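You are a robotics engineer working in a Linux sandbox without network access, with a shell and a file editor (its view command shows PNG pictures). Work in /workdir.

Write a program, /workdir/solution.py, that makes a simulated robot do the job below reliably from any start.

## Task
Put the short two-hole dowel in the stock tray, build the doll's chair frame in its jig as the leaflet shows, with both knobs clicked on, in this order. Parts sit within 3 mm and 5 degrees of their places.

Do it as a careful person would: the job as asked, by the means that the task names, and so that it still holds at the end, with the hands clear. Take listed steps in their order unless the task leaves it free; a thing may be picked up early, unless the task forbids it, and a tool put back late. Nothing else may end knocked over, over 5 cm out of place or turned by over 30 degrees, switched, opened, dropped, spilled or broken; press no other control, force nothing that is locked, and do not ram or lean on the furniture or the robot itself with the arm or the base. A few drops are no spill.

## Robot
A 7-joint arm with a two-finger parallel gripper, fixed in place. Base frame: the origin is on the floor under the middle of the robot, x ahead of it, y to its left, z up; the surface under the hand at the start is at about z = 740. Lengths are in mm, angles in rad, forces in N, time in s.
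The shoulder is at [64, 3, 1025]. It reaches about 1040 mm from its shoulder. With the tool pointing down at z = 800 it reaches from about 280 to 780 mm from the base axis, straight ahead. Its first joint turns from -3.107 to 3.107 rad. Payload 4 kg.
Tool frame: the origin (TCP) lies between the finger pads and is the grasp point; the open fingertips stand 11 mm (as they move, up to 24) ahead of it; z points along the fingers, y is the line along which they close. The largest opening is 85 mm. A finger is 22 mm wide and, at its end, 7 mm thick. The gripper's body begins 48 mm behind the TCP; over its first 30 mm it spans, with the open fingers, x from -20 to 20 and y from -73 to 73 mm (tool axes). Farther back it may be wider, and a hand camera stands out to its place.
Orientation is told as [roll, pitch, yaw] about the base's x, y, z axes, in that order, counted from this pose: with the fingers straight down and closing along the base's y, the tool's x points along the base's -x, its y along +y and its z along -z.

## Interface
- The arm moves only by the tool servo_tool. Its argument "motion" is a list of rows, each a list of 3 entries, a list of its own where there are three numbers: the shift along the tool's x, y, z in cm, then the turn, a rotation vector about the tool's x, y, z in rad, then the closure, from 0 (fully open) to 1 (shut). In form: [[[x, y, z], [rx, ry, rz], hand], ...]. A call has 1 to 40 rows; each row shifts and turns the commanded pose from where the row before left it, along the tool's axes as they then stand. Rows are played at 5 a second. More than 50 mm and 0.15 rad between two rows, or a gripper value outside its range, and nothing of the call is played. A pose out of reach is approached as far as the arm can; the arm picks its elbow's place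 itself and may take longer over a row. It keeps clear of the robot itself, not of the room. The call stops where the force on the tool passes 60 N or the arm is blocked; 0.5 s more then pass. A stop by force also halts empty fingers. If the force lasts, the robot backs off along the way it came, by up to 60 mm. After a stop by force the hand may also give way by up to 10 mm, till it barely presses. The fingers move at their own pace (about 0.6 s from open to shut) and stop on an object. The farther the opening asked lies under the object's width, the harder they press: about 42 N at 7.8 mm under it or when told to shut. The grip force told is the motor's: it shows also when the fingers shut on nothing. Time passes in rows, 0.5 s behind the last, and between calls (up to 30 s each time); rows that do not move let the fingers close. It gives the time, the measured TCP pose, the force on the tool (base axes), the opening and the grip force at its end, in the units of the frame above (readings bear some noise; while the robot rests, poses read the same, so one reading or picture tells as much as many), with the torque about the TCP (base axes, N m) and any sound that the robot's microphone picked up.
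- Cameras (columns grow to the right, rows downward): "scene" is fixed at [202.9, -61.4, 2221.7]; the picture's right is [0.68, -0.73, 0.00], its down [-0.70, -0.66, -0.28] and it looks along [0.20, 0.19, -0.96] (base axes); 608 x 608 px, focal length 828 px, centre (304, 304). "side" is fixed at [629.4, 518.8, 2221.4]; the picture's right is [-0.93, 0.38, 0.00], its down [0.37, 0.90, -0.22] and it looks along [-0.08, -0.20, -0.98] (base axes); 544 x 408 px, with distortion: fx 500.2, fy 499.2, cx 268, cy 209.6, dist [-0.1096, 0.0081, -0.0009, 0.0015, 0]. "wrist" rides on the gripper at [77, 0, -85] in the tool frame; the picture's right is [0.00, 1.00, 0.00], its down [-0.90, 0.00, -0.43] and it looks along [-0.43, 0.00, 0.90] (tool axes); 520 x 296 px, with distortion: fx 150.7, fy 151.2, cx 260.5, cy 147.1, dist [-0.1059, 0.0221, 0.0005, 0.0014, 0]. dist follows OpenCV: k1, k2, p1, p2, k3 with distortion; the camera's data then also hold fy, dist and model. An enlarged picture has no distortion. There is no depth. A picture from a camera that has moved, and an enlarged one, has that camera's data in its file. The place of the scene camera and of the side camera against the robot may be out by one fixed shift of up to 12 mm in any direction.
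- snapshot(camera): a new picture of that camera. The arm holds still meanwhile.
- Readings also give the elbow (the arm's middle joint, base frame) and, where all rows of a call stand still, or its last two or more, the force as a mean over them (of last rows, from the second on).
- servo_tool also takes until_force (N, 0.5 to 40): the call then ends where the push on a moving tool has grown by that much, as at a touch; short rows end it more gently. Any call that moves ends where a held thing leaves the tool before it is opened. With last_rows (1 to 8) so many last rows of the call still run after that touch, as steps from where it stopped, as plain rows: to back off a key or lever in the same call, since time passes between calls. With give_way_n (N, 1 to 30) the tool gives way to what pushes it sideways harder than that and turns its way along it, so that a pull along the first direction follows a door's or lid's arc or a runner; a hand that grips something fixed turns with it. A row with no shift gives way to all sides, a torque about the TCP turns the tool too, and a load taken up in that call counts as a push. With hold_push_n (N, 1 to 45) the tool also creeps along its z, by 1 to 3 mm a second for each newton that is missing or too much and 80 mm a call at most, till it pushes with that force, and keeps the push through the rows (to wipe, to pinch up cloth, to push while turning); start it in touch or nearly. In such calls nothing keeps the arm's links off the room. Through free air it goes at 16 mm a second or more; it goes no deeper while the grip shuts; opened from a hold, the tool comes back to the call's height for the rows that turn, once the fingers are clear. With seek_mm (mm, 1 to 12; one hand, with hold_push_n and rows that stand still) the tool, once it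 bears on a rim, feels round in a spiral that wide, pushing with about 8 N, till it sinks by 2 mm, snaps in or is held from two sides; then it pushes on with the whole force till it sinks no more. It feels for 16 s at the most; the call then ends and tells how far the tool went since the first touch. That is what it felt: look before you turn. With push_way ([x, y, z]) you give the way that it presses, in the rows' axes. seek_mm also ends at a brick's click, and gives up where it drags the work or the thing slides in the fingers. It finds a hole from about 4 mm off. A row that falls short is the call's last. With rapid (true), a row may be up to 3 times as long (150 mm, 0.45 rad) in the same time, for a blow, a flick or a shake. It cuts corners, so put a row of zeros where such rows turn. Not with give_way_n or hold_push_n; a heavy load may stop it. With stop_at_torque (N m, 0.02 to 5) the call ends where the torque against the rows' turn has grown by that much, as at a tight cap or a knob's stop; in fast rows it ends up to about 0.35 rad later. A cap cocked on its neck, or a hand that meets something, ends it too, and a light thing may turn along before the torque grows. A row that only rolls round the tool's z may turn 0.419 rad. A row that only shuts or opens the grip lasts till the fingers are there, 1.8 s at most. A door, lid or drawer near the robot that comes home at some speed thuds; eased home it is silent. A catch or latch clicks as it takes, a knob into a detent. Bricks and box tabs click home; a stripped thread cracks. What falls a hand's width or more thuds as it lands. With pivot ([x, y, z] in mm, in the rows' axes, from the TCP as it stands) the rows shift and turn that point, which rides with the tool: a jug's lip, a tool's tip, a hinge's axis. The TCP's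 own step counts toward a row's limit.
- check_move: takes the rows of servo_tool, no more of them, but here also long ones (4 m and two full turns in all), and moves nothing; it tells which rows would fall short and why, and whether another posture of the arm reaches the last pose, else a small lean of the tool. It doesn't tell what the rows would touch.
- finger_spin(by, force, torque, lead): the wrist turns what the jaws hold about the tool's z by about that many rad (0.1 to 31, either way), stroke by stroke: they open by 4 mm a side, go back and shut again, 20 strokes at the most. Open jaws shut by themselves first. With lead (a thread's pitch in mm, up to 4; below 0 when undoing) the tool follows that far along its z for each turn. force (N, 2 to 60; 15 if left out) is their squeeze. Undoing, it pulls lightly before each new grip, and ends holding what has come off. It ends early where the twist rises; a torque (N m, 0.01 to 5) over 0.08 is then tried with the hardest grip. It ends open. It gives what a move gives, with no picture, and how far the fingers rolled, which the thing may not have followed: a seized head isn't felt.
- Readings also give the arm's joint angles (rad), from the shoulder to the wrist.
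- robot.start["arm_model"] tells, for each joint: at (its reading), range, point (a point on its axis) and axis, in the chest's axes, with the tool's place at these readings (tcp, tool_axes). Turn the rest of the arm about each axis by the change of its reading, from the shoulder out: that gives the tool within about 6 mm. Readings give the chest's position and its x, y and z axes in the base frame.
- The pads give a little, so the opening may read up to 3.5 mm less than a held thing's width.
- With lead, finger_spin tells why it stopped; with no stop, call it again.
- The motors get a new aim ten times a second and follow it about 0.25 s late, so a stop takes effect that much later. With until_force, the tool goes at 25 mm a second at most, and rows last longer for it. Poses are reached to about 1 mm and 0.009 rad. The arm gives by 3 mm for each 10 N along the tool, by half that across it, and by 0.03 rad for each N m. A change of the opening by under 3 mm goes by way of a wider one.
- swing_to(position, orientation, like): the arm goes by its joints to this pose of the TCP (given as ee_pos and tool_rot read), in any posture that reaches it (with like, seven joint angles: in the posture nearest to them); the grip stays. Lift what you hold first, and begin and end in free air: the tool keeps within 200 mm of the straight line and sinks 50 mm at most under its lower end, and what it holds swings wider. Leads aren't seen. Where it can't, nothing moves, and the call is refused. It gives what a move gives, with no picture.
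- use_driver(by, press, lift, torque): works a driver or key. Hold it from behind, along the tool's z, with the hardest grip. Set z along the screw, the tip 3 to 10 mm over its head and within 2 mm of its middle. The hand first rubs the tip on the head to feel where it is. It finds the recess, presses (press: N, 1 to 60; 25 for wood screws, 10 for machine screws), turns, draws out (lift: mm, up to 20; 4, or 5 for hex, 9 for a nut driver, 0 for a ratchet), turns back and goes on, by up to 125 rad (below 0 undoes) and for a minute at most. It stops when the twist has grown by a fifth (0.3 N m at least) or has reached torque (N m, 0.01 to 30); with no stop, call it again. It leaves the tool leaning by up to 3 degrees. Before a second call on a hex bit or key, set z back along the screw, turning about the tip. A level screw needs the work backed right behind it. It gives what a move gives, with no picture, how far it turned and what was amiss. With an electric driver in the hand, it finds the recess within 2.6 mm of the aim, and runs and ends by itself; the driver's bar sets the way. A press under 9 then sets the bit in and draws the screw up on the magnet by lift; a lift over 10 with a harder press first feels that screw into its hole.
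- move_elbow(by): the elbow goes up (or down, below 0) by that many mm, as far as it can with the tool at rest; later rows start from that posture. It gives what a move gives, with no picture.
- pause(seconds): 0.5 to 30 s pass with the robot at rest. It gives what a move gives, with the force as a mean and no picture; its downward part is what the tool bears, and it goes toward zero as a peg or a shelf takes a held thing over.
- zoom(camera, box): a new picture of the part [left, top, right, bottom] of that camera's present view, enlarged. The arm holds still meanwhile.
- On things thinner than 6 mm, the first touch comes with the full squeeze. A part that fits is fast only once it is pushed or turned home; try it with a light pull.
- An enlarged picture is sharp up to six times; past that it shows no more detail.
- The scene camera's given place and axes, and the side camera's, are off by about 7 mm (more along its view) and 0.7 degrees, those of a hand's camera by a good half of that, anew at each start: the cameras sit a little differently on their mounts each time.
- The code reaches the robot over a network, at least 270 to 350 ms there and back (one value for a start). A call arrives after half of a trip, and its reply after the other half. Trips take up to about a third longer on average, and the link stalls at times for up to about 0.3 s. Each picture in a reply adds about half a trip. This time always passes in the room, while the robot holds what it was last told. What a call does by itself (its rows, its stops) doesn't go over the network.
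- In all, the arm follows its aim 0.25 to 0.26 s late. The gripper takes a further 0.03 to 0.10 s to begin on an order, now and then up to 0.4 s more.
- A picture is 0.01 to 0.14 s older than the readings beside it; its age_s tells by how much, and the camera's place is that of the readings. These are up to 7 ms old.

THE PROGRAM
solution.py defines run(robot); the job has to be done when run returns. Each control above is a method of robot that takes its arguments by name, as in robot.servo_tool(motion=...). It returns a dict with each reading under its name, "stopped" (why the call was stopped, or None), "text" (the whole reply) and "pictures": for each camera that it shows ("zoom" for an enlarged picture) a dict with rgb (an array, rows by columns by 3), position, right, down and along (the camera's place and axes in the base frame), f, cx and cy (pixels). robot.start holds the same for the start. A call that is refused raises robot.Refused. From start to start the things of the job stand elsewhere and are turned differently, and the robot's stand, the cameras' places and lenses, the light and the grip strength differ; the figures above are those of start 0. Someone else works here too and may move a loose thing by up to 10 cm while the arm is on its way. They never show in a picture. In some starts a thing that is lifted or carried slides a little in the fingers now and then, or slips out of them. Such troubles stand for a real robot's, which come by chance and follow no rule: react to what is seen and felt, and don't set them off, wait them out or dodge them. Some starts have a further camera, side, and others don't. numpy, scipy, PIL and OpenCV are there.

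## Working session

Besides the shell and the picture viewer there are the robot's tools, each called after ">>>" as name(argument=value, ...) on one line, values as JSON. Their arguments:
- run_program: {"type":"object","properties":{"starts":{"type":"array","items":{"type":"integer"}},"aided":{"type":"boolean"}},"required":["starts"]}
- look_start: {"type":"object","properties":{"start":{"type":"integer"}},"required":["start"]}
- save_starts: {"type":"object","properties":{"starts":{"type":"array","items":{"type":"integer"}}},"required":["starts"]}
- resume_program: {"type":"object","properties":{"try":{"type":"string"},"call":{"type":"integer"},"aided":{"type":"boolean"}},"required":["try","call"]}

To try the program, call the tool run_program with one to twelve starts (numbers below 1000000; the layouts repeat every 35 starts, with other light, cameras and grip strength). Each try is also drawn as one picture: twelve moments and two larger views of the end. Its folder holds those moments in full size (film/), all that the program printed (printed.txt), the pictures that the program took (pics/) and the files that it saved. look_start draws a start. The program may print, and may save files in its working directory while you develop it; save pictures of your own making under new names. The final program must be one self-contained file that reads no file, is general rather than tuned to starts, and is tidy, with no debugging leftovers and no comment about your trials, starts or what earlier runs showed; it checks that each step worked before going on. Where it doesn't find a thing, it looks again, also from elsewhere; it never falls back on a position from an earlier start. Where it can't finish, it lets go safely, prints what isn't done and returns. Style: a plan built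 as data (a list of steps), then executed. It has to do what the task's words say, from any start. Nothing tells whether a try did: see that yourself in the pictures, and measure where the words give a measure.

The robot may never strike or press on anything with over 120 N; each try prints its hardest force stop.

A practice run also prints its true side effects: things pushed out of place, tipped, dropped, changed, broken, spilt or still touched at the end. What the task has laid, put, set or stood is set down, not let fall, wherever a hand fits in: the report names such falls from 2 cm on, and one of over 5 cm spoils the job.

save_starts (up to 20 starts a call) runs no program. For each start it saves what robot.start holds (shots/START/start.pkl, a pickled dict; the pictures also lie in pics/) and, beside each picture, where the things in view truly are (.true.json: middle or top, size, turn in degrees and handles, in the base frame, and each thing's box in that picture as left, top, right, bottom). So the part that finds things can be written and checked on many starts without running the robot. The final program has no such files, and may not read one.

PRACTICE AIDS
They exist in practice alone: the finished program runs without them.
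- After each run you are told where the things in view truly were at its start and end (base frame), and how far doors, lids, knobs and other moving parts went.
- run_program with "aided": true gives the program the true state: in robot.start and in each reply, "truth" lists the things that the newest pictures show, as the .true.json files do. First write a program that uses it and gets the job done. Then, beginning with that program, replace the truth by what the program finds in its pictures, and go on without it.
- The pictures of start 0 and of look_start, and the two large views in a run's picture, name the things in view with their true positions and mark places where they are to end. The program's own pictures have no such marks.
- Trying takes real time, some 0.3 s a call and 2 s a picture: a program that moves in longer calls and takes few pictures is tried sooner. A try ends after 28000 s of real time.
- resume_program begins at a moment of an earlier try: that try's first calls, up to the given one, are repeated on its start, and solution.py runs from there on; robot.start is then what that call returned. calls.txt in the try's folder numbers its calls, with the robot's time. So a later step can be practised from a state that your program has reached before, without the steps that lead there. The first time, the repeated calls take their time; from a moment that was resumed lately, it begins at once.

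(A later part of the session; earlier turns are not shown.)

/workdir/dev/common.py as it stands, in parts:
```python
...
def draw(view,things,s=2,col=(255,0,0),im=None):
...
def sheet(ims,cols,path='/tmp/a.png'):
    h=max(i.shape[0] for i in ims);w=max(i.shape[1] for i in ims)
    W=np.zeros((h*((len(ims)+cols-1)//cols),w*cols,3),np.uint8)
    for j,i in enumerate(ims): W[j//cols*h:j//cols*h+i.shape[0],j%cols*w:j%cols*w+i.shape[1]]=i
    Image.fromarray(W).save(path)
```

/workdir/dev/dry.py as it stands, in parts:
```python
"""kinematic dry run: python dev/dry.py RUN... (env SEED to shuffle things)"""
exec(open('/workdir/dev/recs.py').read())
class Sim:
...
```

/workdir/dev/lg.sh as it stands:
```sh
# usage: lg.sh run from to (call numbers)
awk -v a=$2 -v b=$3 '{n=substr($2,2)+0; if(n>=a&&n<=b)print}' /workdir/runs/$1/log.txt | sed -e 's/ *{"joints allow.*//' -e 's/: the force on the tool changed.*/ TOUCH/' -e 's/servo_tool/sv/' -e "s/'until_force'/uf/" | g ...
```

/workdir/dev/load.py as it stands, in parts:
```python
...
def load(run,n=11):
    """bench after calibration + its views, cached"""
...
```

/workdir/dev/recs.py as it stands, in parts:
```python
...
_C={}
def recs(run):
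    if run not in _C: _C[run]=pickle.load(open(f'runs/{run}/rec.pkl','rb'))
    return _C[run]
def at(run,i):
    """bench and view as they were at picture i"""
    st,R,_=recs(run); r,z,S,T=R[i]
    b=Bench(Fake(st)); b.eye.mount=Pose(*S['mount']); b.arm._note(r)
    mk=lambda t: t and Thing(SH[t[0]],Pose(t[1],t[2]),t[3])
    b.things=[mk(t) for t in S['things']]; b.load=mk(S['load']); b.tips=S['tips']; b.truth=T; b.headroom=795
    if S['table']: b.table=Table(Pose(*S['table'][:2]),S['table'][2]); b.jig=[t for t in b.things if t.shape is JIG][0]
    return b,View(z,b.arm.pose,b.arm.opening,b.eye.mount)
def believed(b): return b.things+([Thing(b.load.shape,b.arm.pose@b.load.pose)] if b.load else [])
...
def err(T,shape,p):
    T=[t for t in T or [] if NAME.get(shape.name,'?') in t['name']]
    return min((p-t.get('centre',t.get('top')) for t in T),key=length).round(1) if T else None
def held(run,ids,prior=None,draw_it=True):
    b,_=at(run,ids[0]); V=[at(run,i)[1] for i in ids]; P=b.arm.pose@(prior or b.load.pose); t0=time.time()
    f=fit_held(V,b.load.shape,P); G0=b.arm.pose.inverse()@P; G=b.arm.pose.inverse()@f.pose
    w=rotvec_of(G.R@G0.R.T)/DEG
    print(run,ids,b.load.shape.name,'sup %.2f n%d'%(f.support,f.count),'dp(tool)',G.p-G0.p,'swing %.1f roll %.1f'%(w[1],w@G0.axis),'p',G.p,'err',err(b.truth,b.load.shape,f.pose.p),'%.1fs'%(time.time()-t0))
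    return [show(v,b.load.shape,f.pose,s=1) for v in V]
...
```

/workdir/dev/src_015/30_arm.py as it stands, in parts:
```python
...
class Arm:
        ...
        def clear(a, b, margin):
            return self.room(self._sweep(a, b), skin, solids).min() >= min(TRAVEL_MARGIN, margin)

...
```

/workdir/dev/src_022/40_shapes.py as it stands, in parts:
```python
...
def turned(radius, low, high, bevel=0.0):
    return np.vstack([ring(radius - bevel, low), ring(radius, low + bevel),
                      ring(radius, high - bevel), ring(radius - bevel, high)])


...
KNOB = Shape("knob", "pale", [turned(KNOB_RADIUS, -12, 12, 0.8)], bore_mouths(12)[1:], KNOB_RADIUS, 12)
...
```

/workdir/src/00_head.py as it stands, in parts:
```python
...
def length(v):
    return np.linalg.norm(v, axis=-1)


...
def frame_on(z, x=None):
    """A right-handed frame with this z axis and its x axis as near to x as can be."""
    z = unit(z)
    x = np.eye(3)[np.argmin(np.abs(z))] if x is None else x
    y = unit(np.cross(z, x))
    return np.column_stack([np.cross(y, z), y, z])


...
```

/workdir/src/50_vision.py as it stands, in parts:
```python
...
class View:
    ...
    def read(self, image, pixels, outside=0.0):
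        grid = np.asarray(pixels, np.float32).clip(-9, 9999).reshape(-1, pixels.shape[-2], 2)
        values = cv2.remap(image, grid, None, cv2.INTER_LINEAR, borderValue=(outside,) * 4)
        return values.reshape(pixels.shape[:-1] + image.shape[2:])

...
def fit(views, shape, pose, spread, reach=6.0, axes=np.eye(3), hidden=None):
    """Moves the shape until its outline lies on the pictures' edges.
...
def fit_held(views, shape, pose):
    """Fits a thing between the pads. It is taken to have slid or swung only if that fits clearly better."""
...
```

```bash
cd /workdir; cp -r src dev/src_026
python dev/stats.py 025 026 | cut -c1-330; grep -n 'second orange' runs/026_start19/log.txt | head -4
```

```text
025_start0 #74 refused; #74 refused; #74 refused; #74 refused; #74 refused; #75 refused; #75 refused; #338 set_aside; #354 ! the rail had to be moved first; #397 knob slid [-2.3  0.4 -4.6] ang 1 sup 0.95
025_start2 #329 ! seen from close by, the rail needs another grip
026_start10 #151 rail sink touches 2; #317 ! the green bead did not come between the fingers
026_start11 #75 refused; #90 rod probes 2; #126 rod probes 2; #362 ! the rail did not come between the fingers; #373 set_aside; #375 refused; #375 refused; #375 refused; #375 refused; #391 ! the rail had to be moved first; #436 knob slid [-0.3  0.5  0. ] ang 4 sup 0.98
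026_start12 #80 refused; #154 rail slid [ 0.  -0.1  0.2] ang 3 sup 0.95; #157 rail probes 2
026_start13 #350 rail probes 2; #400 knob slid [ 0.9  1.9 -5.2] ang 2 sup 0.94
026_start14 #105 refused; #226 ! a swing was stopped: the held thing left the tool; the comma; #284 refused; #286 ! a swing was stopped: the held thing left the tool; the comma; #312 refused; #427 knob slid [ 0.   2.  -5.3] ang 1 sup 0.88; #452 knob slid [-1.3 -2.1 -6.7] ang 0 sup 0.98
026_start15 #76 refused; #122 rod probes 2; #401 ! the knob cannot be gripped where it lies; #419 knob slid [ 2.3 -2.2 -2. ] ang 1 sup 0.89
026_start17 #78 refused; #316 green bead slid [ 0.1 -0.1  1.2] ang 3 sup 0.94
026_start18 #125 rod probes 3; #324 green bead slid [-0.9 -0.7  2. ] ang 4 sup 0.94; #404 knob slid [ 0.   2.2 -5.2] ang 3 sup 0.99; #443 ! the knob cannot be gripped where it lies; #454 ! the knob cannot be gripped where it lies; #465 ! the knob cannot be gripped where it lies; #476 ! the knob cannot be gripped where it lies; #
026_start19 #91 rod probes 2; #114 refused; #114 refused; #218 ! the orange bead did not come between the fingers; #243 ! the orange bead did not come between the fingers; #268 ! the orange bead did not come between the fingers; #293 ! the orange bead did not come between the fingers; #318 ! the orange bead did not come between 
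026_start4 #153 rail sink touches 2
026_start7 #75 refused; #153 rail probes 2; #208 orange bead slid [-3.2  0.8  2.1] ang 2 sup 0.90; #289 green bead slid [-2.2  0.9  3.9] ang 5 sup 0.83; #340 ! a move was stopped: stopped in row 9: the held thing left th; #357 ! seen from close by, the rail needs another grip; #428 knob slid [-0.6 -0.5 -2.4] ang 1 sup 0.95
026_start9 #53 ! no dowel was found; #453 knob slid [-0.7  0.7 -3.3] ang 0 sup 0.96
confirm  dowel        n15  med 1.00 dmed 0.3 dmax 1.6 low 0.89(10#41) 0.96(9#76) 0.98(9#124) 0.99(14#42)
confirm  green bead   n27  med 1.00 dmed 0.4 dmax 1.5 low 0.98(13#301) 0.99(17#305) 0.99(18#286) 1.00(11#319)
confirm  knob         n26  med 1.00 dmed 0.6 dmax 1.3 low 1.00(7#416) 1.00(0#412) 1.00(2#387) 1.00(12#396)
confirm  orange bead  n37  med 1.00 dmed 0.4 dmax 1.4 low 0.99(0#194) 1.00(19#300) 1.00(19#225) 1.00(2#160)
confirm  rail         n33  med 1.00 dmed 0.6 dmax 1.8 low 0.99(2#334) 0.99(15#139) 0.99(15#340) 0.99(18#341)
confirm  rod          n28  med 1.00 dmed 1.4 dmax 2.4 low 0.96(9#151) 0.98(14#69) 0.98(7#96) 0.98(19#70)
confirm  sleeve       n28  med 1.00 dmed 0.5 dmax 1.1 low 0.95(14#306) 0.97(14#276) 1.00(17#222) 1.00(17#250)
confirm  tray         n15  med 0.99 dmed 1.2 dmax 1.7 low 0.72(15#52) 0.73(7#50) 0.79(18#52) 0.80(14#52)
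grip     dowel        n15  med 0.99 dmed 0.3 dmax 0.5 low 0.91(9#80) 0.95(18#45) 0.96(9#128) 0.97(14#46)
grip     green bead   n27  med 0.94 dmed 0.3 dmax 0.8 low 0.04(10#305) 0.88(10#278) 0.89(11#295) 0.90(12#317)
grip     knob         n26  med 0.98 dmed 0.4 dmax 0.8 low 0.94(14#421) 0.94(2#367) 0.95(4#368) 0.95(14#445)
grip     orange bead  n37  med 0.99 dmed 0.1 dmax 0.5 low 0.00(19#204) 0.00(19#229) 0.00(19#254) 0.00(19#279)
grip     rail         n30  med 0.99 dmed 0.3 dmax 0.7 low 0.96(18#146) 0.98(10#357) 0.98(18#345) 0.98(15#143)
grip     rod          n28  med 0.98 dmed 0.2 dmax 1.0 low 0.91(19#110) 0.93(10#102) 0.94(13#100) 0.96(4#104)
grip     sleeve       n28  med 1.00 dmed 0.4 dmax 0.8 low 0.79(14#310) 0.89(14#280) 0.98(9#334) 0.99(2#249)
held     green bead   n26  med 0.92 dmed 0.6 dmax 4.6 low 0.83(7#289) 0.84(14#373) 0.86(4#318) 0.87(0#316)
held     knob         n26  med 0.97 dmed 0.6 dmax 7.1 low 0.74(17#397) 0.88(10#393) 0.88(14#427) 0.89(15#419)
held     orange bead  n27  med 0.94 dmed 0.4 dmax 3.9 low 0.85(4#207) 0.85(15#211) 0.87(17#204) 0.87(12#213)
held     rail         n30  med 0.97 dmed 0.5 dmax 1.1 low 0.82(14#402) 0.89(15#353) 0.91(10#366) 0.92(18#155)
held     rail or dowel n15  med 1.00 dmed 0.2 dmax 0.7 low 0.94(9#88) 0.94(18#54) 1.00(15#54) 1.00(17#55)
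held     rod          n34  med 0.97 dmed 0.3 dmax 0.7 low 0.87(10#112) 0.92(0#82) 0.92(7#110) 0.94(14#80)
held     sleeve       n26  med 0.95 dmed 0.6 dmax 0.9 low 0.82(11#273) 0.87(10#257) 0.87(14#258) 0.89(15#240)
inspect  green bead   n26  med 0.97 dmed 0.6 dmax 1.1 low 0.88(10#346) 0.94(15#305) 0.94(11#311) 0.94(2#321)
inspect  knob         n27  med 1.00 dmed 1.2 dmax 3.6 low 0.05(18#421) 0.19(18#418) 0.99(13#383) 1.00(10#402)
inspect  orange bead  n27  med 1.00 dmed 0.6 dmax 1.3 low 0.98(12#222) 0.98(19#192) 0.98(7#217) 0.98(17#214)
inspect  rail         n27  med 1.00 dmed 0.8 dmax 1.3 low 0.79(14#412) 0.80(10#376) 0.81(9#436) 0.81(18#364)
inspect  rail or dowel n16  med 1.00 dmed 1.1 dmax 4.8 low 0.34(9#101) 0.54(9#98) 0.96(9#146) 1.00(10#63)
inspect  rod          n28  med 0.86 dmed 0.5 dmax 1.2 low 0.73(14#91) 0.77(19#99) 0.78(9#175) 0.81(12#126)
inspect  sleeve       n26  med 0.94 dmed 0.7 dmax 1.3 low 0.74(9#322) 0.81(9#350) 0.84(14#326) 0.84(2#238)
tip                   n228 med 0.79 dmed 0.5 dmax 1.3 low 0.61(#92) 0.64(#123) 0.65(#133) 0.66(#127)
451: 543.3 #194  > carry_out  thread the second orange bead on
452: 543.3 #194    > attempt  thread the second orange bead on
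453: 543.3 #194      > fetch  thread the second orange bead on
508: 611.8 #218    > attempt  thread the second orange bead on
```

```bash
cd /workdir && sh dev/lg.sh 026_start19 194 208 170; echo; sh dev/lg.sh 026_start18 392 418 170
```

```text
 543.3 #194 . zoom rec 50
 543.3 #194 tip 0 0.73 90 [-0.1 0.6 0. ]
 543.3 #194 < attempt cpu 8
 543.3 #194 < carry_out cpu 8
 543.3 #194 > carry_out thread the second orange bead on
 543.3 #194 > attempt thread the second orange bead on
 543.3 #194 > fetch thread the second orange bead on
 543.3 #194 > picks <orange bead [464.9 204. 751.4]> fit [72] 179.0
 543.3 #194 < picks [18] cpu 6
 543.3 #194 > pick_up [18] False
 543.3 #194 > take_hold [18] False
 552.5 #195 . sv 2 [ 490.1 200.1 1050.1] F [-0.3 0.1 0.2] w 33.2 0.1 
 552.5 #195 > travel [18]
 555.2 #196 . swing_to 0 [474. 202.6 918.8] F [ 0.2 -1.2 -1. ] w 33.2 0.1 
 556.7 #197 . swing_to 0 [473.8 201.9 848.1] F [ 0. -0.2 0.4] w 33.2 0.0 
 556.7 #197 < travel Hold(lean -40 roll 0 p[ 4.5 0. 19.5] tilt 40 yroll -0 cost 6.2 q[ 0.3 1. 0. 1.1 -0.3 1.7 -0.4]) 
 558.1 #198 . sv 3 [473.8 202.2 848.9] F [ 0.2 -0.1 0.2] w 33.2 0.1 
 558.1 #198 > confirm <orange bead [464.9 204. 751.4]>
 558.1 #198 > gone_from_view 
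 558.1 #199 . zoom rec 51
 558.1 #199 < gone_from_view [] 
 558.1 #199 > measure <orange bead [464.9 204. 751.4]>
 558.1 #200 . zoom rec 52
 558.1 #200 < measure Fit([464.6 204.2 751.4] ax[ 0. -0. 100.] sup 1.00 n216) 
 561.3 #201 . sv 4 [473. 202.9 815.4] F [-0.1 0.1 -0.4] w 33.2 0.1 
 564.2 #202 . sv 10 {uf: 5} [474.3 203.7 775.5] F [ 0.1 -0.1 0.6] w 33.2 0.1 
 566.3 #203 . sv 6 {uf: 4} [474. 204.2 769.3] F [0.5 0.3 0.9] w 33.2 0.0 
 566.3 #203 > measure <orange bead [464.6 204.2 751.4]>
 566.3 #204 . zoom rec 53
 566.3 #204 < measure Fit([464.6 204.2 751.4] ax[ 0. -0. 100.] sup 0.00 n51) 
 568.8 #205 . sv 5 [473.7 203.1 849.5] F [-0. 0.1 0.8] w 33.2 0.1 
 568.8 #205 > gone_from_view 
 568.8 #206 . zoom rec 54
 568.8 #206 < gone_from_view [] 
 568.8 #206 > find_again [<orange bead [464.6 204.2 751.4]>]
 568.8 #206 > search_for orange bead [464.6 204.2 751.4]
 568.8 #206 > travel [511]
 571.8 #207 . swing_to 0 [473.9 203.7 920.2] F [-0.1 0.3 -0.7] w 33.2 0.0 
 574.9 #208 . swing_to 0 [424.3 227.5 982.3] F [-0.9 0.7 -0.5] w 33.2 0.1 

1066.1 #392 . zoom rec 100
1066.1 #392 < gone_from_view [] 
1066.1 #392 > measure <knob [458.3 111.6 751. ]>
1066.1 #393 . zoom rec 101
1066.1 #393 < measure Fit([457.7 112.3 750.9] ax[ -0. -0. 100.] sup 1.00 n123) 
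1069.0 #394 . sv 4 [458.3 116.7 813.2] F [ 0.2 -0.1 -0.3] w 28.8 0.0 
1071.8 #395 . sv 10 {uf: 5} [459. 115.1 774.3] F [-0.1 0.4 0.3] w 28.8 0.1 
1073.7 #396 . sv 5 {uf: 4} [457.8 115.6 767.9] F [ 0.2 -0.4 0.4] w 28.8 0.0 
1073.7 #396 > measure <knob [457.7 112.3 750.9]>
1073.7 #397 . zoom rec 102
1073.7 #397 < measure Fit([457.5 111.8 750.8] ax[ -0. -0. 100.] sup 1.00 n141) 
1075.7 #398 . sv 2 [457.9 115.6 768. ] F [0. 0.1 0.1] w 21.6 27.6 
1075.7 #398 < take_hold Hold(lean 15 roll 0 p[-0.8 0. 16.9] tilt 15 yroll 0 cost 2.1 q[ 0.4 0.6 0. 1.8 0.3 0.9 -2.4]) 
1078.5 #399 . sv 10 [458.8 113.3 848.3] F [-0.5 -0.4 0.3] w 21.6 27.6 
1078.5 #399 < fetch cpu 19
1078.5 #399 > fit_in click the second knob on
1078.5 #399 > carry_to [36] 40.0
1078.5 #399 > travel [72]
1081.3 #400 . swing_to 0 [458.8 114. 998.2] F [ 0.1 -0.8 0.2] w 21.6 26.8 
1083.2 #401 . swing_to 0 [ 500.3 -9.8 1004.2] F [0.1 0.4 0.4] w 21.6 27.7 
1083.2 #401 < travel Hold(lean 15 roll 0 p[-1.2 0. 17.3] tilt 15 yroll 0 cost 0.9 q[ 0.1 0.4 0. 1.5 0.3 1.3 -2. ]) 
1084.6 #402 . sv 3 [ 500.1 -9.5 1004.1] F [-0.1 0.2 0. ] w 21.6 27.0 
1084.6 #402 < carry_to Pose([499.5 -13.1 947. ] ax[ 0. 0. 100.]) 
1084.6 #402 > enter click the second knob on [0, 0]
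1086.2 #403 . sv 4 [471.4 -9.3 994.4] F [-0.7 -0.1 -0.1] w 21.6 27.2 
1086.2 #403 > measure_load 
1086.2 #404 . zoom rec 103
1086.2 #404 > fit_held [] knob Pose([470.7 -12.6 977.3] ax[ 0.5 0.3 100. ])
1086.2 #404 < fit_held Fit([470.7 -10.4 972.1] ax[ 1.6 6.2 99.8] sup 0.99 n94) 
1089.0 #405 . sv 4 [500.4 -14.2 986.1] F [-0.1 0.1 -0.3] w 21.6 27.4 
1091.4 #406 . sv 8 {uf: 7} [499.8 -14.7 974.8] F [-0.5 0.2 2. ] w 21.6 26.9 
1091.4 #406 < enter True 
1093.6 #407 . sv 13 {uf: 7} [500.7 -15. 974.8] F [-0.2 0.1 0.5] w 21.6 27.3 stopped in row 6 TOUCH
1093.6 #407 > let_go 40.0
1095.0 #408 . sv 2 [500.7 -15.1 974.8] F [-0.1 0.3 0.1] w 28.5 0.2 {'heard': 'thud'}
1097.2 #409 . sv 6 [ 500.9 -15.6 1015.1] F [-0.1 -0.1 -0. ] w 28.5 0.0 
1097.2 #409 > press_home click the second knob on
1098.7 #410 . sv 2 [ 500.8 -15.5 1015. ] F [0. 0.1 0.4] w 0.1 27.5 
1098.7 #410 > travel [24]
1100.5 #411 . swing_to 0 [ 500. -14.4 1019.1] F [-0.4 -0.1 -0.4] w 0.1 27.1 
1102.0 #412 . sv 3 [ 500.1 -14.2 1019.1] F [0.1 0. 0.1] w 0.1 27.1 
1107.9 #413 . sv 25 {uf: 20} [500.9 -13.9 971.3] F [1.1 1.1 3.7] w 0.1 23.3 
1109.6 #414 . sv 4 [ 501.4 -15. 1019.6] F [ 0.2 -0. 0.1] w 0.1 26.8 
1111.1 #415 . sv 2 [ 501.4 -15. 1019.4] F [-0.1 0.2 0.3] w 29.0 0.1 
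1111.1 #415 > inspect click the second knob on
1111.1 #415 > travel [4]
1124.1 #416 . swing_to 0 [ 390. -150. 998.6] F [ 0.6 -0.2 -0.5] w 29.0 0.0 
1125.6 #417 . sv 3 [ 390.1 -150. 998.7] F [-0.1 0.1 -0. ] w 29.0 0.0 
1125.6 #417 > measure <knob [499.5 -13.1 947. ]>
1125.6 #418 . zoom rec 104
1125.6 #418 < measure Fit([496.7 -10.9 947. ] ax[ -0. 0. 100.] sup 0.19 n63) 
1125.6 #418 > travel [8]
```

```bash
cd /workdir && cat > /tmp/t.py <<'E'
exec(open('/workdir/dev/recs.py').read())
ims=[]
b,v=at('026_start19',53); ims.append(draw(v,believed(b),1))
import re
for run,call in (('026_start18',404),('026_start13',400),('026_start14',427),('026_start14',452),('025_start0',397),('026_start15',419),('026_start17',397),('026_start7',289)):
    i=[k for k,r in enumerate(recs(run)[1]) if r[2]['call']==call][0]
    b,v=at(run,i); P=b.arm.pose@b.load.pose
    ims+=held(run,[i]); 
    ims[-1]=draw(v,believed(b)[-1:],1,(255,255,0),ims[-1]); cv2.putText(ims[-1],'%s %d'%(run,i),(4,16),0,.6,(255,255,0),2)
    print('   prior err',err(b.truth,b.load.shape,P.p),[ (t['tilt']) for t in b.truth if length(np.array(t.get('centre',t.get('top')))-P.p)<12], b.load.pose.p,b.load.pose.axis)
    _C.clear()
sheet(ims,3)
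E
python /tmp/t.py
```

```text
026_start18 [103] knob sup 0.99 n94 dp(tool) [-3.45  0.37  4.52] swing 3.4 roll -1.0 p [-4.69  0.37 21.86] err [-0.3  2.6 -6.9] 0.5s
   prior err [-0.3  0.4 -1.7] [0] [-1.24  0.   17.34] [ 0.26  0.   -0.97]
026_start13 [102] knob sup 0.94 n98 dp(tool) [-3.42  0.16  4.46] swing 1.6 roll -0.9 p [-4.63  0.16 21.61] err [ 1.3  2.4 -6. ] 0.4s
   prior err [ 0.4  0.5 -0.8] [0] [-1.21  0.   17.15] [ 0.26  0.   -0.96]
026_start14 [106] knob sup 0.88 n99 dp(tool) [-3.22 -0.01  4.61] swing 1.4 roll -1.4 p [-5.17 -0.01 21.66] err [ 0.1  2.2 -5.7] 0.3s
   prior err [ 0.1  0.2 -0.4] [1] [-1.95  0.   17.05] [ 0.26 -0.   -0.97]
026_start14 [111] knob sup 0.98 n100 dp(tool) [-4.09 -0.14  5.84] swing -0.5 roll 0.1 p [-9.3  -0.14 26.47] err [-0.8 -1.7 -7.4] 0.4s
   prior err [ 0.5  0.4 -0.7] [3] [-5.21  0.   20.63] [ 0.25 -0.   -0.97]
025_start0 [100] knob sup 0.95 n99 dp(tool) [-3.51 -0.    3.79] swing 1.0 roll 0.7 p [-3.78 -0.   21.16] err [-1.5 -0.3 -4.8] 0.4s
   prior err [ 0.8 -0.7 -0.2] [0] [-0.27  0.   17.38] [ 0.26  0.   -0.97]
026_start15 [104] knob sup 0.89 n91 dp(tool) [-2.56 -0.21  2.79] swing 1.2 roll 0.4 p [-7.02 -0.21 22.26] err [ 1.6 -1.8 -2.3] 0.4s
   prior err [-0.7  0.4 -0.3] [0] [-4.46  0.   19.48] [-0.26  0.   -0.97]
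026_start17 [99] knob sup 0.74 n96 dp(tool) [-1.09 -0.08  1.75] swing -2.1 roll -1.4 p [-2.84 -0.08 18.71] err [ 0.3 -0.9 -2.9] 0.5s
   prior err [-0.  -0.4 -0.9] [0] [-1.75  0.   16.96] [ 0.26 -0.   -0.97]
026_start7 [76] green bead sup 0.83 n219 dp(tool) [-0.1   0.4  -4.46] swing -5.3 roll 1.2 p [-5.79  0.4  12.85] err [ 0.  -0.2  0.7] 0.8s
   prior err [ 2.2 -1.1 -3.2] [0] [-5.69  0.   17.31] [ 0.5   0.   -0.87]
```

View /tmp/a.png

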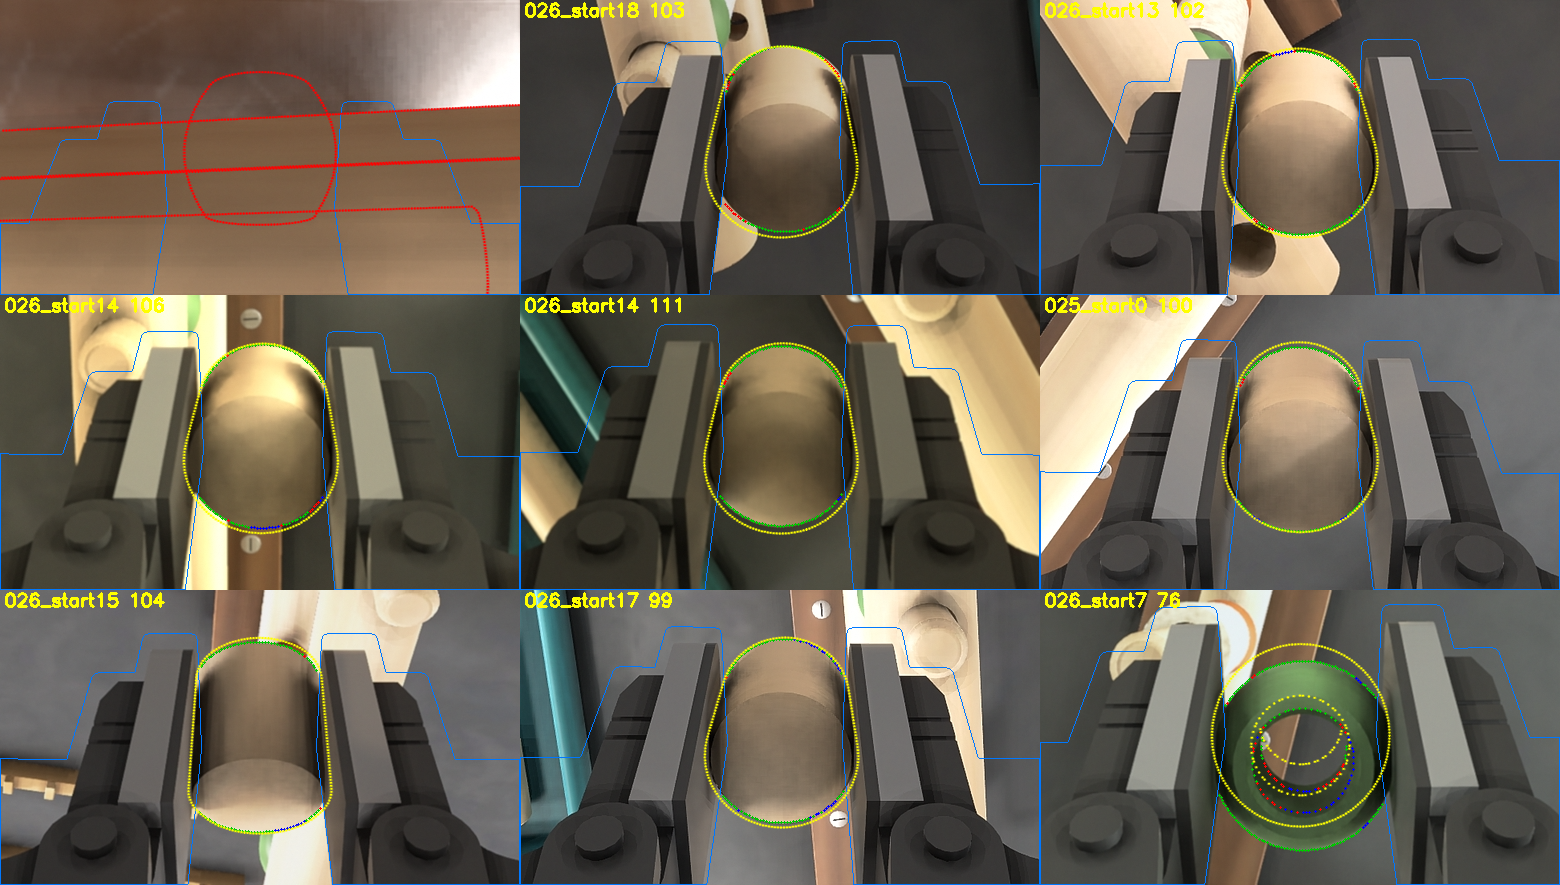

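```bash
cd /workdir && for x in "11 84 92" "11 120 128" "15 116 124" "18 114 127" "19 85 93"; do set -- $x; echo start $1; sh dev/lg.sh 026_start$1 $2 $3 130 | grep -E 'uf|< fit_held|< enter'; done; echo; sh dev/lg.sh 026_start11 352 362 150 | grep -v gone_from; sh dev/lg.sh 026_start10 300 306 150| grep -v gone_from
```

```text
start 11
 213.3 #84 . sv 12 {uf: 7} [655.1 241.7 876.6] F [ 0.6 -0.6 -0.3] w 12.3 18.1 stopped in row 11 TOUCH
 215.2 #85 < enter False 
 216.8 #88 < fit_held Fit([662.1 256. 885.8] ax[ 0.7 0.6 100. ] sup 0.97 n300) 
 223.0 #90 . sv 12 {uf: 7} [654.7 241.8 867.9] F [0. 0.6 0.6] w 12.3 18.3 
 223.0 #90 < enter True 
 224.1 #91 . sv 1 {uf: 5} [654.6 241.7 865.9] F [ 0.2 -0.4 -0.7] w 12.3 18.3 
 227.2 #92 . sv 14 {uf: 5} [654.4 241.7 858.3] F [1.1 0.3 1.6] w 12.3 18.6 stopped in row 11 TOUCH
start 11
 293.5 #120 . sv 12 {uf: 7} [538.7 360.1 876.6] F [ 0.6 0.3 -1. ] w 12.2 19.9 stopped in row 11 TOUCH
 295.3 #121 < enter False 
 297.0 #124 < fit_held Fit([538.6 381.7 885.1] ax[ 0.4 0.7 100. ] sup 1.00 n299) 
 303.1 #126 . sv 12 {uf: 7} [538.9 360.8 868.2] F [ 0.3 -0.2 -0.6] w 12.2 19.1 
 303.1 #126 < enter True 
 304.1 #127 . sv 1 {uf: 5} [539. 360.7 866.4] F [ 0.5 0.3 -1.3] w 12.2 19.3 
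 307.3 #128 . sv 14 {uf: 5} [539.1 360.7 858.9] F [0.6 0.2 0.6] w 12.2 19.9 stopped in row 11 TOUCH
start 15
 295.5 #116 . sv 12 {uf: 7} [435.9 397.5 876.2] F [-0.5 0.1 -0.1] w 12.0 31.9 stopped in row 10 TOUCH
 297.3 #117 < enter False 
 298.9 #120 < fit_held Fit([432.4 415.7 884.5] ax[ 0. -0.2 100. ] sup 0.96 n282) 
 304.8 #122 . sv 12 {uf: 7} [436.5 397.1 867.3] F [ 0.1 -0.1 0.5] w 12.4 31.8 
 304.8 #122 < enter True 
 305.9 #123 . sv 1 {uf: 5} [436.2 397.2 865.3] F [0.1 0.1 0. ] w 12.4 31.7 
 308.8 #124 . sv 14 {uf: 5} [435.9 396.9 858.4] F [0.4 0.2 0. ] w 11.8 32.2 stopped in row 10 TOUCH
start 18
 302.7 #114 < enter False 
 304.4 #117 < fit_held Fit([499.9 -13.7 884. ] ax[ 0.4 -0. 100. ] sup 0.98 n273) 
 309.4 #119 . sv 12 {uf: 7} [488.9 -29.8 877.7] F [ 0.8 -0.2 0. ] w 11.9 24.7 stopped in row 7 TOUCH
 311.1 #120 < enter False 
 312.9 #123 < fit_held Fit([498.4 -12.9 884.1] ax[ 0. -0.4 100. ] sup 0.99 n276) 
 319.0 #125 . sv 12 {uf: 7} [489.7 -28.1 865.5] F [1.5 0.4 1.5] w 11.9 25.1 
 319.0 #125 < enter True 
 320.0 #126 . sv 1 {uf: 5} [490. -27.8 863.6] F [ 0.8 0.3 -0.5] w 11.9 25.0 
 322.8 #127 . sv 14 {uf: 5} [489.8 -27.9 857.7] F [1.1 0.3 1.2] w 11.9 25.6 stopped in row 10 TOUCH
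start 19
 252.1 #85 . sv 12 {uf: 7} [541.2 121.7 878.9] F [ 0.2 -0.3 0.3] w 12.1 21.6 stopped in row 9 TOUCH
 253.9 #86 < enter False 
 255.7 #89 < fit_held Fit([550.1 112.4 885.8] ax[ 0.2 0.3 100. ] sup 0.99 n268) 
 261.9 #91 . sv 12 {uf: 7} [541.3 122.2 869.6] F [-0.2 0. 0. ] w 12.1 21.8 
 261.9 #91 < enter True 
 263.1 #92 . sv 1 {uf: 5} [541.4 122.2 867.2] F [0.5 0.6 0.9] w 12.1 21.8 
 265.8 #93 . sv 14 {uf: 5} [541.6 122.3 860.6] F [0.1 0.4 1.3] w 12.1 21.7 stopped in row 9 TOUCH

 883.8 #352 . sv 5 [885.9 152.2 851.8] F [-0.2 -0.3 0.4] w 32.7 0.0 
 883.8 #353 . zoom rec 90
 883.8 #353 > find_again [<rail [886.6 156.9 753.3]>]
 883.8 #353 > search_for rail [886.6 156.9 753.3]
 883.8 #353 > travel [139]
 890.9 #354 . swing_to 0 [785. 130.9 972.5] F [0.1 0.3 0. ] w 32.3 0.1 
 892.3 #355 . sv 3 [785. 131. 972.4] F [ 0.4 0.1 -0.2] w 32.3 0.1 
 892.3 #356 . zoom rec 91
 892.3 #356 > travel [139]
 897.4 #357 . swing_to 0 [771.9 43.5 937.3] F [-0.2 -0.7 0. ] w 32.3 0.0 
 898.8 #358 . sv 3 [772. 43.5 937.2] F [-0.2 0.3 -0.3] w 32.3 0.1 
 898.8 #359 . zoom rec 92
 898.8 #359 > travel [139]
 907.7 #360 . swing_to 0 [748. 238.5 936.6] F [ 0. -0.5 0. ] w 32.3 0.0 
 909.2 #361 . sv 3 [748.1 238.1 937.1] F [ 0.3 -0.2 0.2] w 32.3 0.0 
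 909.2 #362 . zoom rec 93
 909.2 #362 > take_stock [, , ] 
 909.2 #362 < search_for cpu 4
 909.2 #362 < find_again cpu 4
 909.2 #362 ! take_hold the rail did not come between the fingers
 909.2 #362 ! pick_up the rail did not come between the fingers
 909.2 #362 ! relocate the rail did not come between the fingers
 909.2 #362 ! fetch the rail did not come between the fingers
 909.2 #362 ! attempt the rail did not come between the fingers
 909.2 #362 > attempt thread the upper rail on by its inner holes
 909.2 #362 > fetch thread the upper rail on by its inner holes
 909.2 #362 > search_for rail or dowel
 909.2 #362 > picks <rail [956.2 96.2 753.3]> fit [4] 67.0
 909.2 #362 < picks [] 
 909.2 #362 > relocate <rail [956.2 96.2 753.3]>
 909.2 #362 > picks <rail [956.2 96.2 753.3]> move [2160] 80.0 [2160]
 909.2 #362 < picks [16] cpu 10
 909.2 #362 > pick_up [16]
 909.2 #362 > take_hold [16] False
 756.9 #300 . zoom rec 77
 756.9 #300 > measure <green bead [549.8 260.5 751.4]>
 756.9 #301 . zoom rec 78
 756.9 #301 < measure Fit([549.6 260.4 751.5] ax[ 0. 0. 100.] sup 1.00 n197) 
 759.7 #302 . sv 4 [548.3 256.6 814.3] F [ 0.1 0. -0.6] w 33.3 0.1 
 762.5 #303 . sv 10 {uf: 5} [549.7 255.2 774.7] F [ 0.3 0.6 -0.4] w 33.3 0.0 
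 764.6 #304 . sv 6 {uf: 4} [548.5 255.1 768.7] F [-1. 0.1 -0.2] w 33.3 0.0 
 764.6 #304 > measure <green bead [549.6 260.4 751.5]>
 764.6 #305 . zoom rec 79
 764.6 #305 < measure Fit([548.9 260.7 751.5] ax[ 0. 0. 100.] sup 0.04 n245) 
 767.0 #306 . sv 5 [549.8 254.7 849.5] F [-0.2 -0.2 0.6] w 33.3 0.1 
```

```bash
cd /workdir && sh dev/lg.sh 026_start9 34 147 130 | grep -vE 'swing_to|sv 3|travel|gone_from' | head -70; cat > /tmp/t.py <<'E'
exec(open('/workdir/dev/recs.py').read())
run='026_start9'; R=recs(run)[1]; last=None
for i,r in enumerate(R[:45]):
    s=[(t[0],t[1].round().tolist()) for t in r[2]['things'] if t[0] in ('rail','dowel','rail or dowel')]
    if str(s)!=last: print(i,r[2]['call'],s)
    last=str(s)
E
python /tmp/t.py
```

```text
 81.7 #35 . zoom rec 10
 81.7 #35 > take_stock [11] 
 81.7 #35 < take_stock cpu 81
 81.7 #35 < survey cpu 93
 81.7 #35 > carry_out put the two-hole dowel in the stock tray
 81.7 #35 > attempt put the two-hole dowel in the stock tray
 81.7 #35 > fetch put the two-hole dowel in the stock tray
 81.7 #35 > search_for rail or dowel
 117.1 #38 . zoom rec 11
 121.6 #41 . zoom rec 12
 126.3 #44 . zoom rec 13
 130.4 #47 . zoom rec 14
 135.0 #50 . zoom rec 15
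 140.5 #53 . zoom rec 16
 140.5 #53 > take_stock [6] 
 140.5 #53 < take_stock cpu 5
 140.5 #53 < search_for cpu 7
 140.5 #53 > find_again []
 140.5 #53 ! fetch no dowel was found
 140.5 #53 ! attempt no dowel was found
 140.5 #53 > attempt put the two-hole dowel in the stock tray
 140.5 #53 > fetch put the two-hole dowel in the stock tray
 140.5 #53 > search_for rail or dowel
 151.2 #56 . zoom rec 17
 155.9 #59 . zoom rec 18
 160.7 #62 . zoom rec 19
 164.7 #65 . zoom rec 20
 169.2 #68 . zoom rec 21
 174.9 #71 . zoom rec 22
 174.9 #71 > take_stock [6] 
 174.9 #71 < take_stock cpu 6
 174.9 #71 < search_for cpu 9
 174.9 #71 > picks <dowel [553.6 -9.1 752.6]> fit [72] 80.0
 174.9 #71 < picks [816] cpu 6
 174.9 #71 > pick_up [816] False
 174.9 #71 > take_hold [816] False
 189.8 #72 . sv 2 [ 646.3 87.6 1032.9] F [ 0.1 -0. -0.3] w 31.8 0.1 
 194.5 #74 > confirm <dowel [553.6 -9.1 752.6]>
 194.5 #75 . zoom rec 23
 194.5 #75 > measure <dowel [553.6 -9.1 752.6]>
 194.5 #76 . zoom rec 24
 194.5 #76 < measure Fit([553.5 -8.2 752.6] ax[-68.1 73.2 0. ] sup 0.96 n191) 
 197.2 #77 . sv 4 [553.7 -7.3 810.9] F [ 0.2 -0.2 -0.6] w 31.8 0.1 
 200.0 #78 . sv 10 {uf: 5} [552.7 -8.4 772.7] F [ 0.9 -0.4 -0.6] w 31.8 0.0 
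 201.8 #79 . sv 5 {uf: 4} [552.9 -8.5 766.3] F [0.6 1.1 0.1] w 31.8 0.0 
 201.8 #79 > measure <dowel [553.5 -8.2 752.6]>
 201.8 #80 . zoom rec 25
 201.8 #80 < measure Fit([553.7 -8.1 752.7] ax[-68. 73.3 0. ] sup 0.91 n140) 
 203.7 #81 . sv 2 [553. -8.5 766.3] F [ 0.3 -0.1 0.1] w 25.7 25.7 
 203.7 #81 < take_hold Hold(lean 90 roll 0 p[ 0. 0. 14.] tilt 0 yroll 0 cost 4.0 q[-0. 0.6 0. 1.6 -0. 0.9 -0.8]) 
 206.2 #82 . sv 9 [553.5 -8.5 846.4] F [-0.3 -0.2 -0.2] w 25.7 31.4 
 206.2 #82 < fetch cpu 16
 206.2 #82 > fit_in put the two-hole dowel in the stock tray
 206.2 #82 > carry_to [72] 80.0
 211.8 #84 < carry_to Pose([349.7 319.5 757.6] ax[ 62.2 -78.3 -0. ]) 
 211.8 #84 > confirm <tray [349.7 319.5 740.1]>
 211.8 #85 . zoom rec 26
 211.8 #85 > measure <tray [349.7 319.5 740.1]>
 211.8 #86 . zoom rec 27
 211.8 #86 < measure Fit([350.8 319.4 740.1] ax[ -0. -0. 100.] sup 0.99 n135) 
 211.8 #86 > enter put the two-hole dowel in the stock tray [0, 0]
 214.8 #87 . sv 5 [350.1 320.1 814.4] F [-0.3 0.3 -1. ] w 25.7 31.7 
 214.8 #87 > measure_load 
 214.8 #88 . zoom rec 28
 214.8 #88 > fit_held [] rail or dowel Pose([350.2 320. 800.7] ax[ 62.2 -78.3 0.2])
 214.8 #88 < fit_held Fit([350.3 320. 800.8] ax[ 62.2 -78.3 0.3] sup 0.94 n130) 
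 216.9 #89 . sv 4 [351. 320.5 801.4] F [ 0.1 0.1 -0.9] w 25.3 31.5 
 220.1 #90 . sv 12 {uf: 7} [350.4 319.2 783.4] F [ 0.2 0.5 -0.6] w 25.3 31.0 
 221.9 #91 . sv 5 [350.5 319.4 783.6] F [-0.3 0.2 -0.8] w 25.3 31.4 
 221.9 #91 < enter True 
0 3 []
11 38 [('rail', [770.0, 204.0, 765.0]), ('rail', [662.0, 96.0, 765.0])]
23 75 [('rail', [770.0, 204.0, 765.0]), ('rail', [662.0, 96.0, 765.0]), ('dowel', [554.0, -9.0, 753.0])]
25 80 [('rail', [770.0, 204.0, 765.0]), ('rail', [662.0, 96.0, 765.0]), ('dowel', [554.0, -8.0, 753.0])]
26 85 [('rail', [770.0, 204.0, 765.0]), ('rail', [662.0, 96.0, 765.0])]
29 98 [('rail', [770.0, 204.0, 765.0]), ('rail', [662.0, 96.0, 765.0]), ('rail or dowel', [351.0, 319.0, 758.0])]
31 104 [('rail', [770.0, 204.0, 765.0]), ('rail', [662.0, 96.0, 765.0])]
34 113 [('rail', [770.0, 204.0, 765.0]), ('rail', [662.0, 96.0, 765.0]), ('dowel', [345.0, 316.0, 759.0])]
40 133 [('rail', [770.0, 204.0, 765.0]), ('rail', [662.0, 96.0, 765.0])]
43 146 [('rail', [770.0, 204.0, 765.0]), ('rail', [662.0, 96.0, 765.0]), ('rail or dowel', [351.0, 320.0, 758.0])]
```

```bash
cd /workdir && sh dev/lg.sh 026_start9 91 101 130 | grep -E 'sv|measure'; sh dev/lg.sh 026_start11 346 351 150 | grep -E 'sv|measure'; cat > /tmp/t.py <<'E'
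exec(open('/workdir/dev/recs.py').read())
ims=[]
for run,i in (('026_start9',9),('026_start9',10),('026_start9',29),('026_start9',30),('026_start10',79),('026_start9',24)):
    b,v=at(run,i); im=draw(v,believed(b),1.25); cv2.putText(im,'%s %d'%(run,i),(4,16),0,.6,(255,255,0),2); ims.append(im)
    print([ (t['name'][:9],t.get('centre')) for t in b.truth if 'two' in t['name'] or 'bead' in t['name'] and run.endswith('10')])
sheet(ims,3)
E
python /tmp/t.py
```

```text
 221.9 #91 . sv 5 [350.5 319.4 783.6] F [-0.3 0.2 -0.8] w 25.3 31.4 
 223.1 #92 . sv 2 {uf: 5} [351.1 318.6 776.3] F [ 0.1 0.1 -1.4] w 25.3 31.9 
 225.4 #93 . sv 14 {uf: 5} [350.9 319.9 771.4] F [-0.3 -0.6 0.6] w 25.3 31.2 stopped in row 8 TOUCH
 226.8 #94 . sv 2 [351.1 318.9 771.5] F [0. 0.1 0. ] w 31.9 0.1 
 229.2 #95 . sv 8 [352.5 318.2 851.6] F [-0.2 -0. 0.2] w 31.9 0.0 
 243.9 #97 . sv 3 [390.2 342.3 931. ] F [-0. 0.1 -0.1] w 31.9 0.0 
 243.9 #97 > measure <rail or dowel [350.8 319.4 757.6]>
 243.9 #98 < measure Fit([347.5 315.9 757.6] ax[-62.1 78.4 -0. ] sup 0.54 n240) 
 250.0 #100 . sv 3 [472.7 287.1 885.4] F [-0.2 -0.1 0. ] w 31.9 0.1 
 250.0 #100 > measure <rail or dowel [350.8 319.4 757.6]>
 250.0 #101 < measure Fit([350. 318.4 757.6] ax[-62.1 78.3 -0. ] sup 0.34 n217) 
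 874.0 #346 . sv 3 [886.6 152.5 852.7] F [ 0.1 -0.1 0. ] w 32.4 0.1 
 874.0 #347 > measure <rail [888.2 156.5 753.3]>
 874.0 #348 < measure Fit([886.6 156.9 753.3] ax[-68.9 72.5 0.1] sup 1.00 n238) 
 876.9 #349 . sv 4 [884.2 153.6 816.7] F [ 0.2 -0.1 -0.2] w 32.4 0.1 
 880.0 #350 . sv 11 {uf: 5} [884. 152.7 781.7] F [-0.1 0. 4.6] w 33.2 0.6 
 881.9 #351 . sv 5 {uf: 4} [886.9 155.2 779.9] F [-0.2 1.9 6.7] w 33.7 2.2 
[('short two', [554.0, -8.0, 753.0])]
[('short two', [554.0, -8.0, 753.0])]
[('short two', [346.0, 315.0, 758.0])]
[('short two', [346.0, 315.0, 758.0])]
[('short two', [403.0, 262.0, 758.0]), ('frame bea', [539.0, 381.0, 808.0]), ('frame bea', [501.0, 320.0, 751.0]), ('frame bea', [663.0, 256.0, 808.0]), ('frame bea', [663.0, 256.0, 898.0])]
[('short two', [554.0, -8.0, 753.0])]
```

View /tmp/a.png

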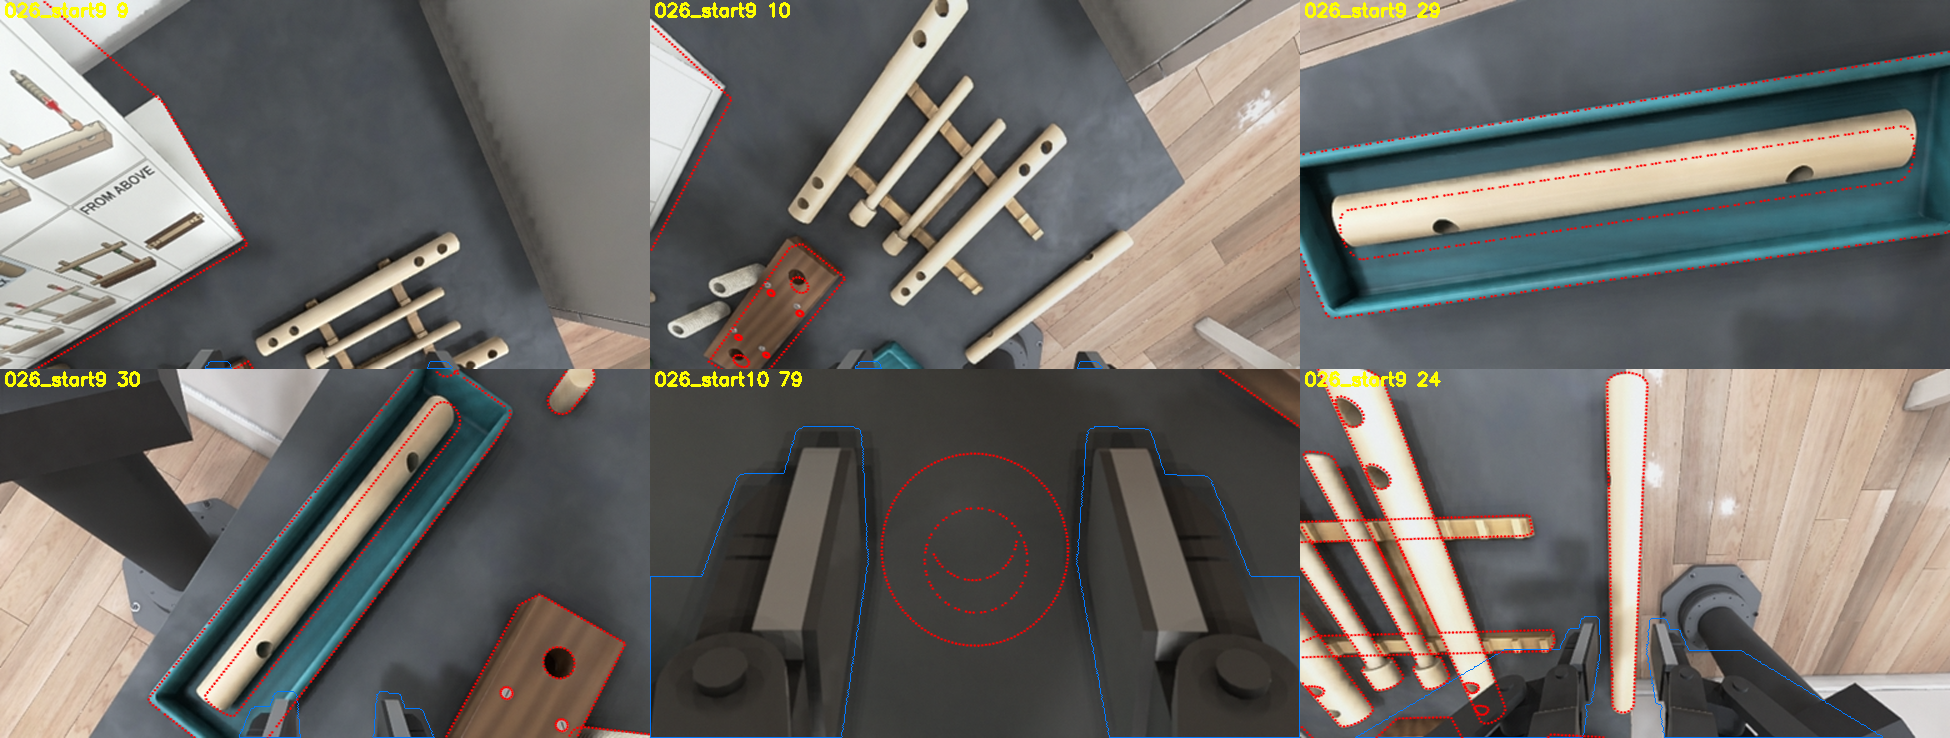

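```bash
cd /workdir && cat > /tmp/k.py <<'E'
exec(open('/workdir/dev/recs.py').read())
D=[]
for run in sorted(glob.glob('runs/02[256]_*')):
    run=run[5:]; L=open(f'runs/{run}/log.txt').read().split('\n')
    for a,c in zip(L,L[1:]):
        if 'zoom rec' in a and '> fit_held' in c and ('knob' in c or 'bead' in c or 'sleeve' in c):
            i=int(a.split()[-1]); r=recs(run)[1][i]; D.append((run,i,recs(run)[0],r))
    _C.clear()
pickle.dump(D,open('/tmp/small.pkl','wb')); print(len(D))
E
python /tmp/k.py; cat > /tmp/t.py <<'E'
exec(open('/workdir/dev/recs.py').read())
D=pickle.load(open('/tmp/small.pkl','rb')); K=[]
for run,i,st,r in D:
    if r[2]['load'][0]!='knob': continue
    _C[run]=(st,{i:r},None); K.append(at(run,i))
for half,bev in ((12,.8),(12,1.2),(12,1.5),(12,2),(11.7,1.2)):
    KNOB.hulls=[turned(11,-half,half,bev)]; S=[];E=[];M=0
    for b,v in K:
        P=b.arm.pose@b.load.pose; axes=frame_on(P.axis,-np.cross(v.tool.R[:,1],P.axis))
        s=fit([v],KNOB,P,np.array([0.4,0.3,0.6,0.003,0.006,0.08]),1.5,axes); f=fit_held([v],KNOB,P)
        S.append(s.support); E.append(err(b.truth,KNOB,f.pose.p)); M+=f.support!=s.support
    E=np.array(E); print(half,bev,'steady',np.percentile(S,[0,10,50]),'moved',M,'of',len(K),'lat',np.percentile(length(E[:,:2]),[50,90,100]),'z',np.percentile(E[:,2],[0,50,100]))
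E
python /tmp/t.py
```

```text
139
12 0.8 steady [0.51 0.68 0.9 ] moved 14 of 34 lat [0.49 2.11 2.73] z [-7.4  -0.85  1.1 ]
12 1.2 steady [0.68 0.88 0.96] moved 1 of 34 lat [0.42 0.72 1.2 ] z [-3.3  -0.55  0.8 ]
12 1.5 steady [0.71 0.88 0.96] moved 0 of 34 lat [0.41 0.78 0.89] z [-2.2 -0.4  0.9]
12 2 steady [0.69 0.9  0.97] moved 0 of 34 lat [0.42 0.72 0.98] z [-1.7 -0.2  1. ]
11.7 1.2 steady [0.71 0.89 0.96] moved 0 of 34 lat [0.41 0.78 0.89] z [-2.2 -0.4  0.9]
```

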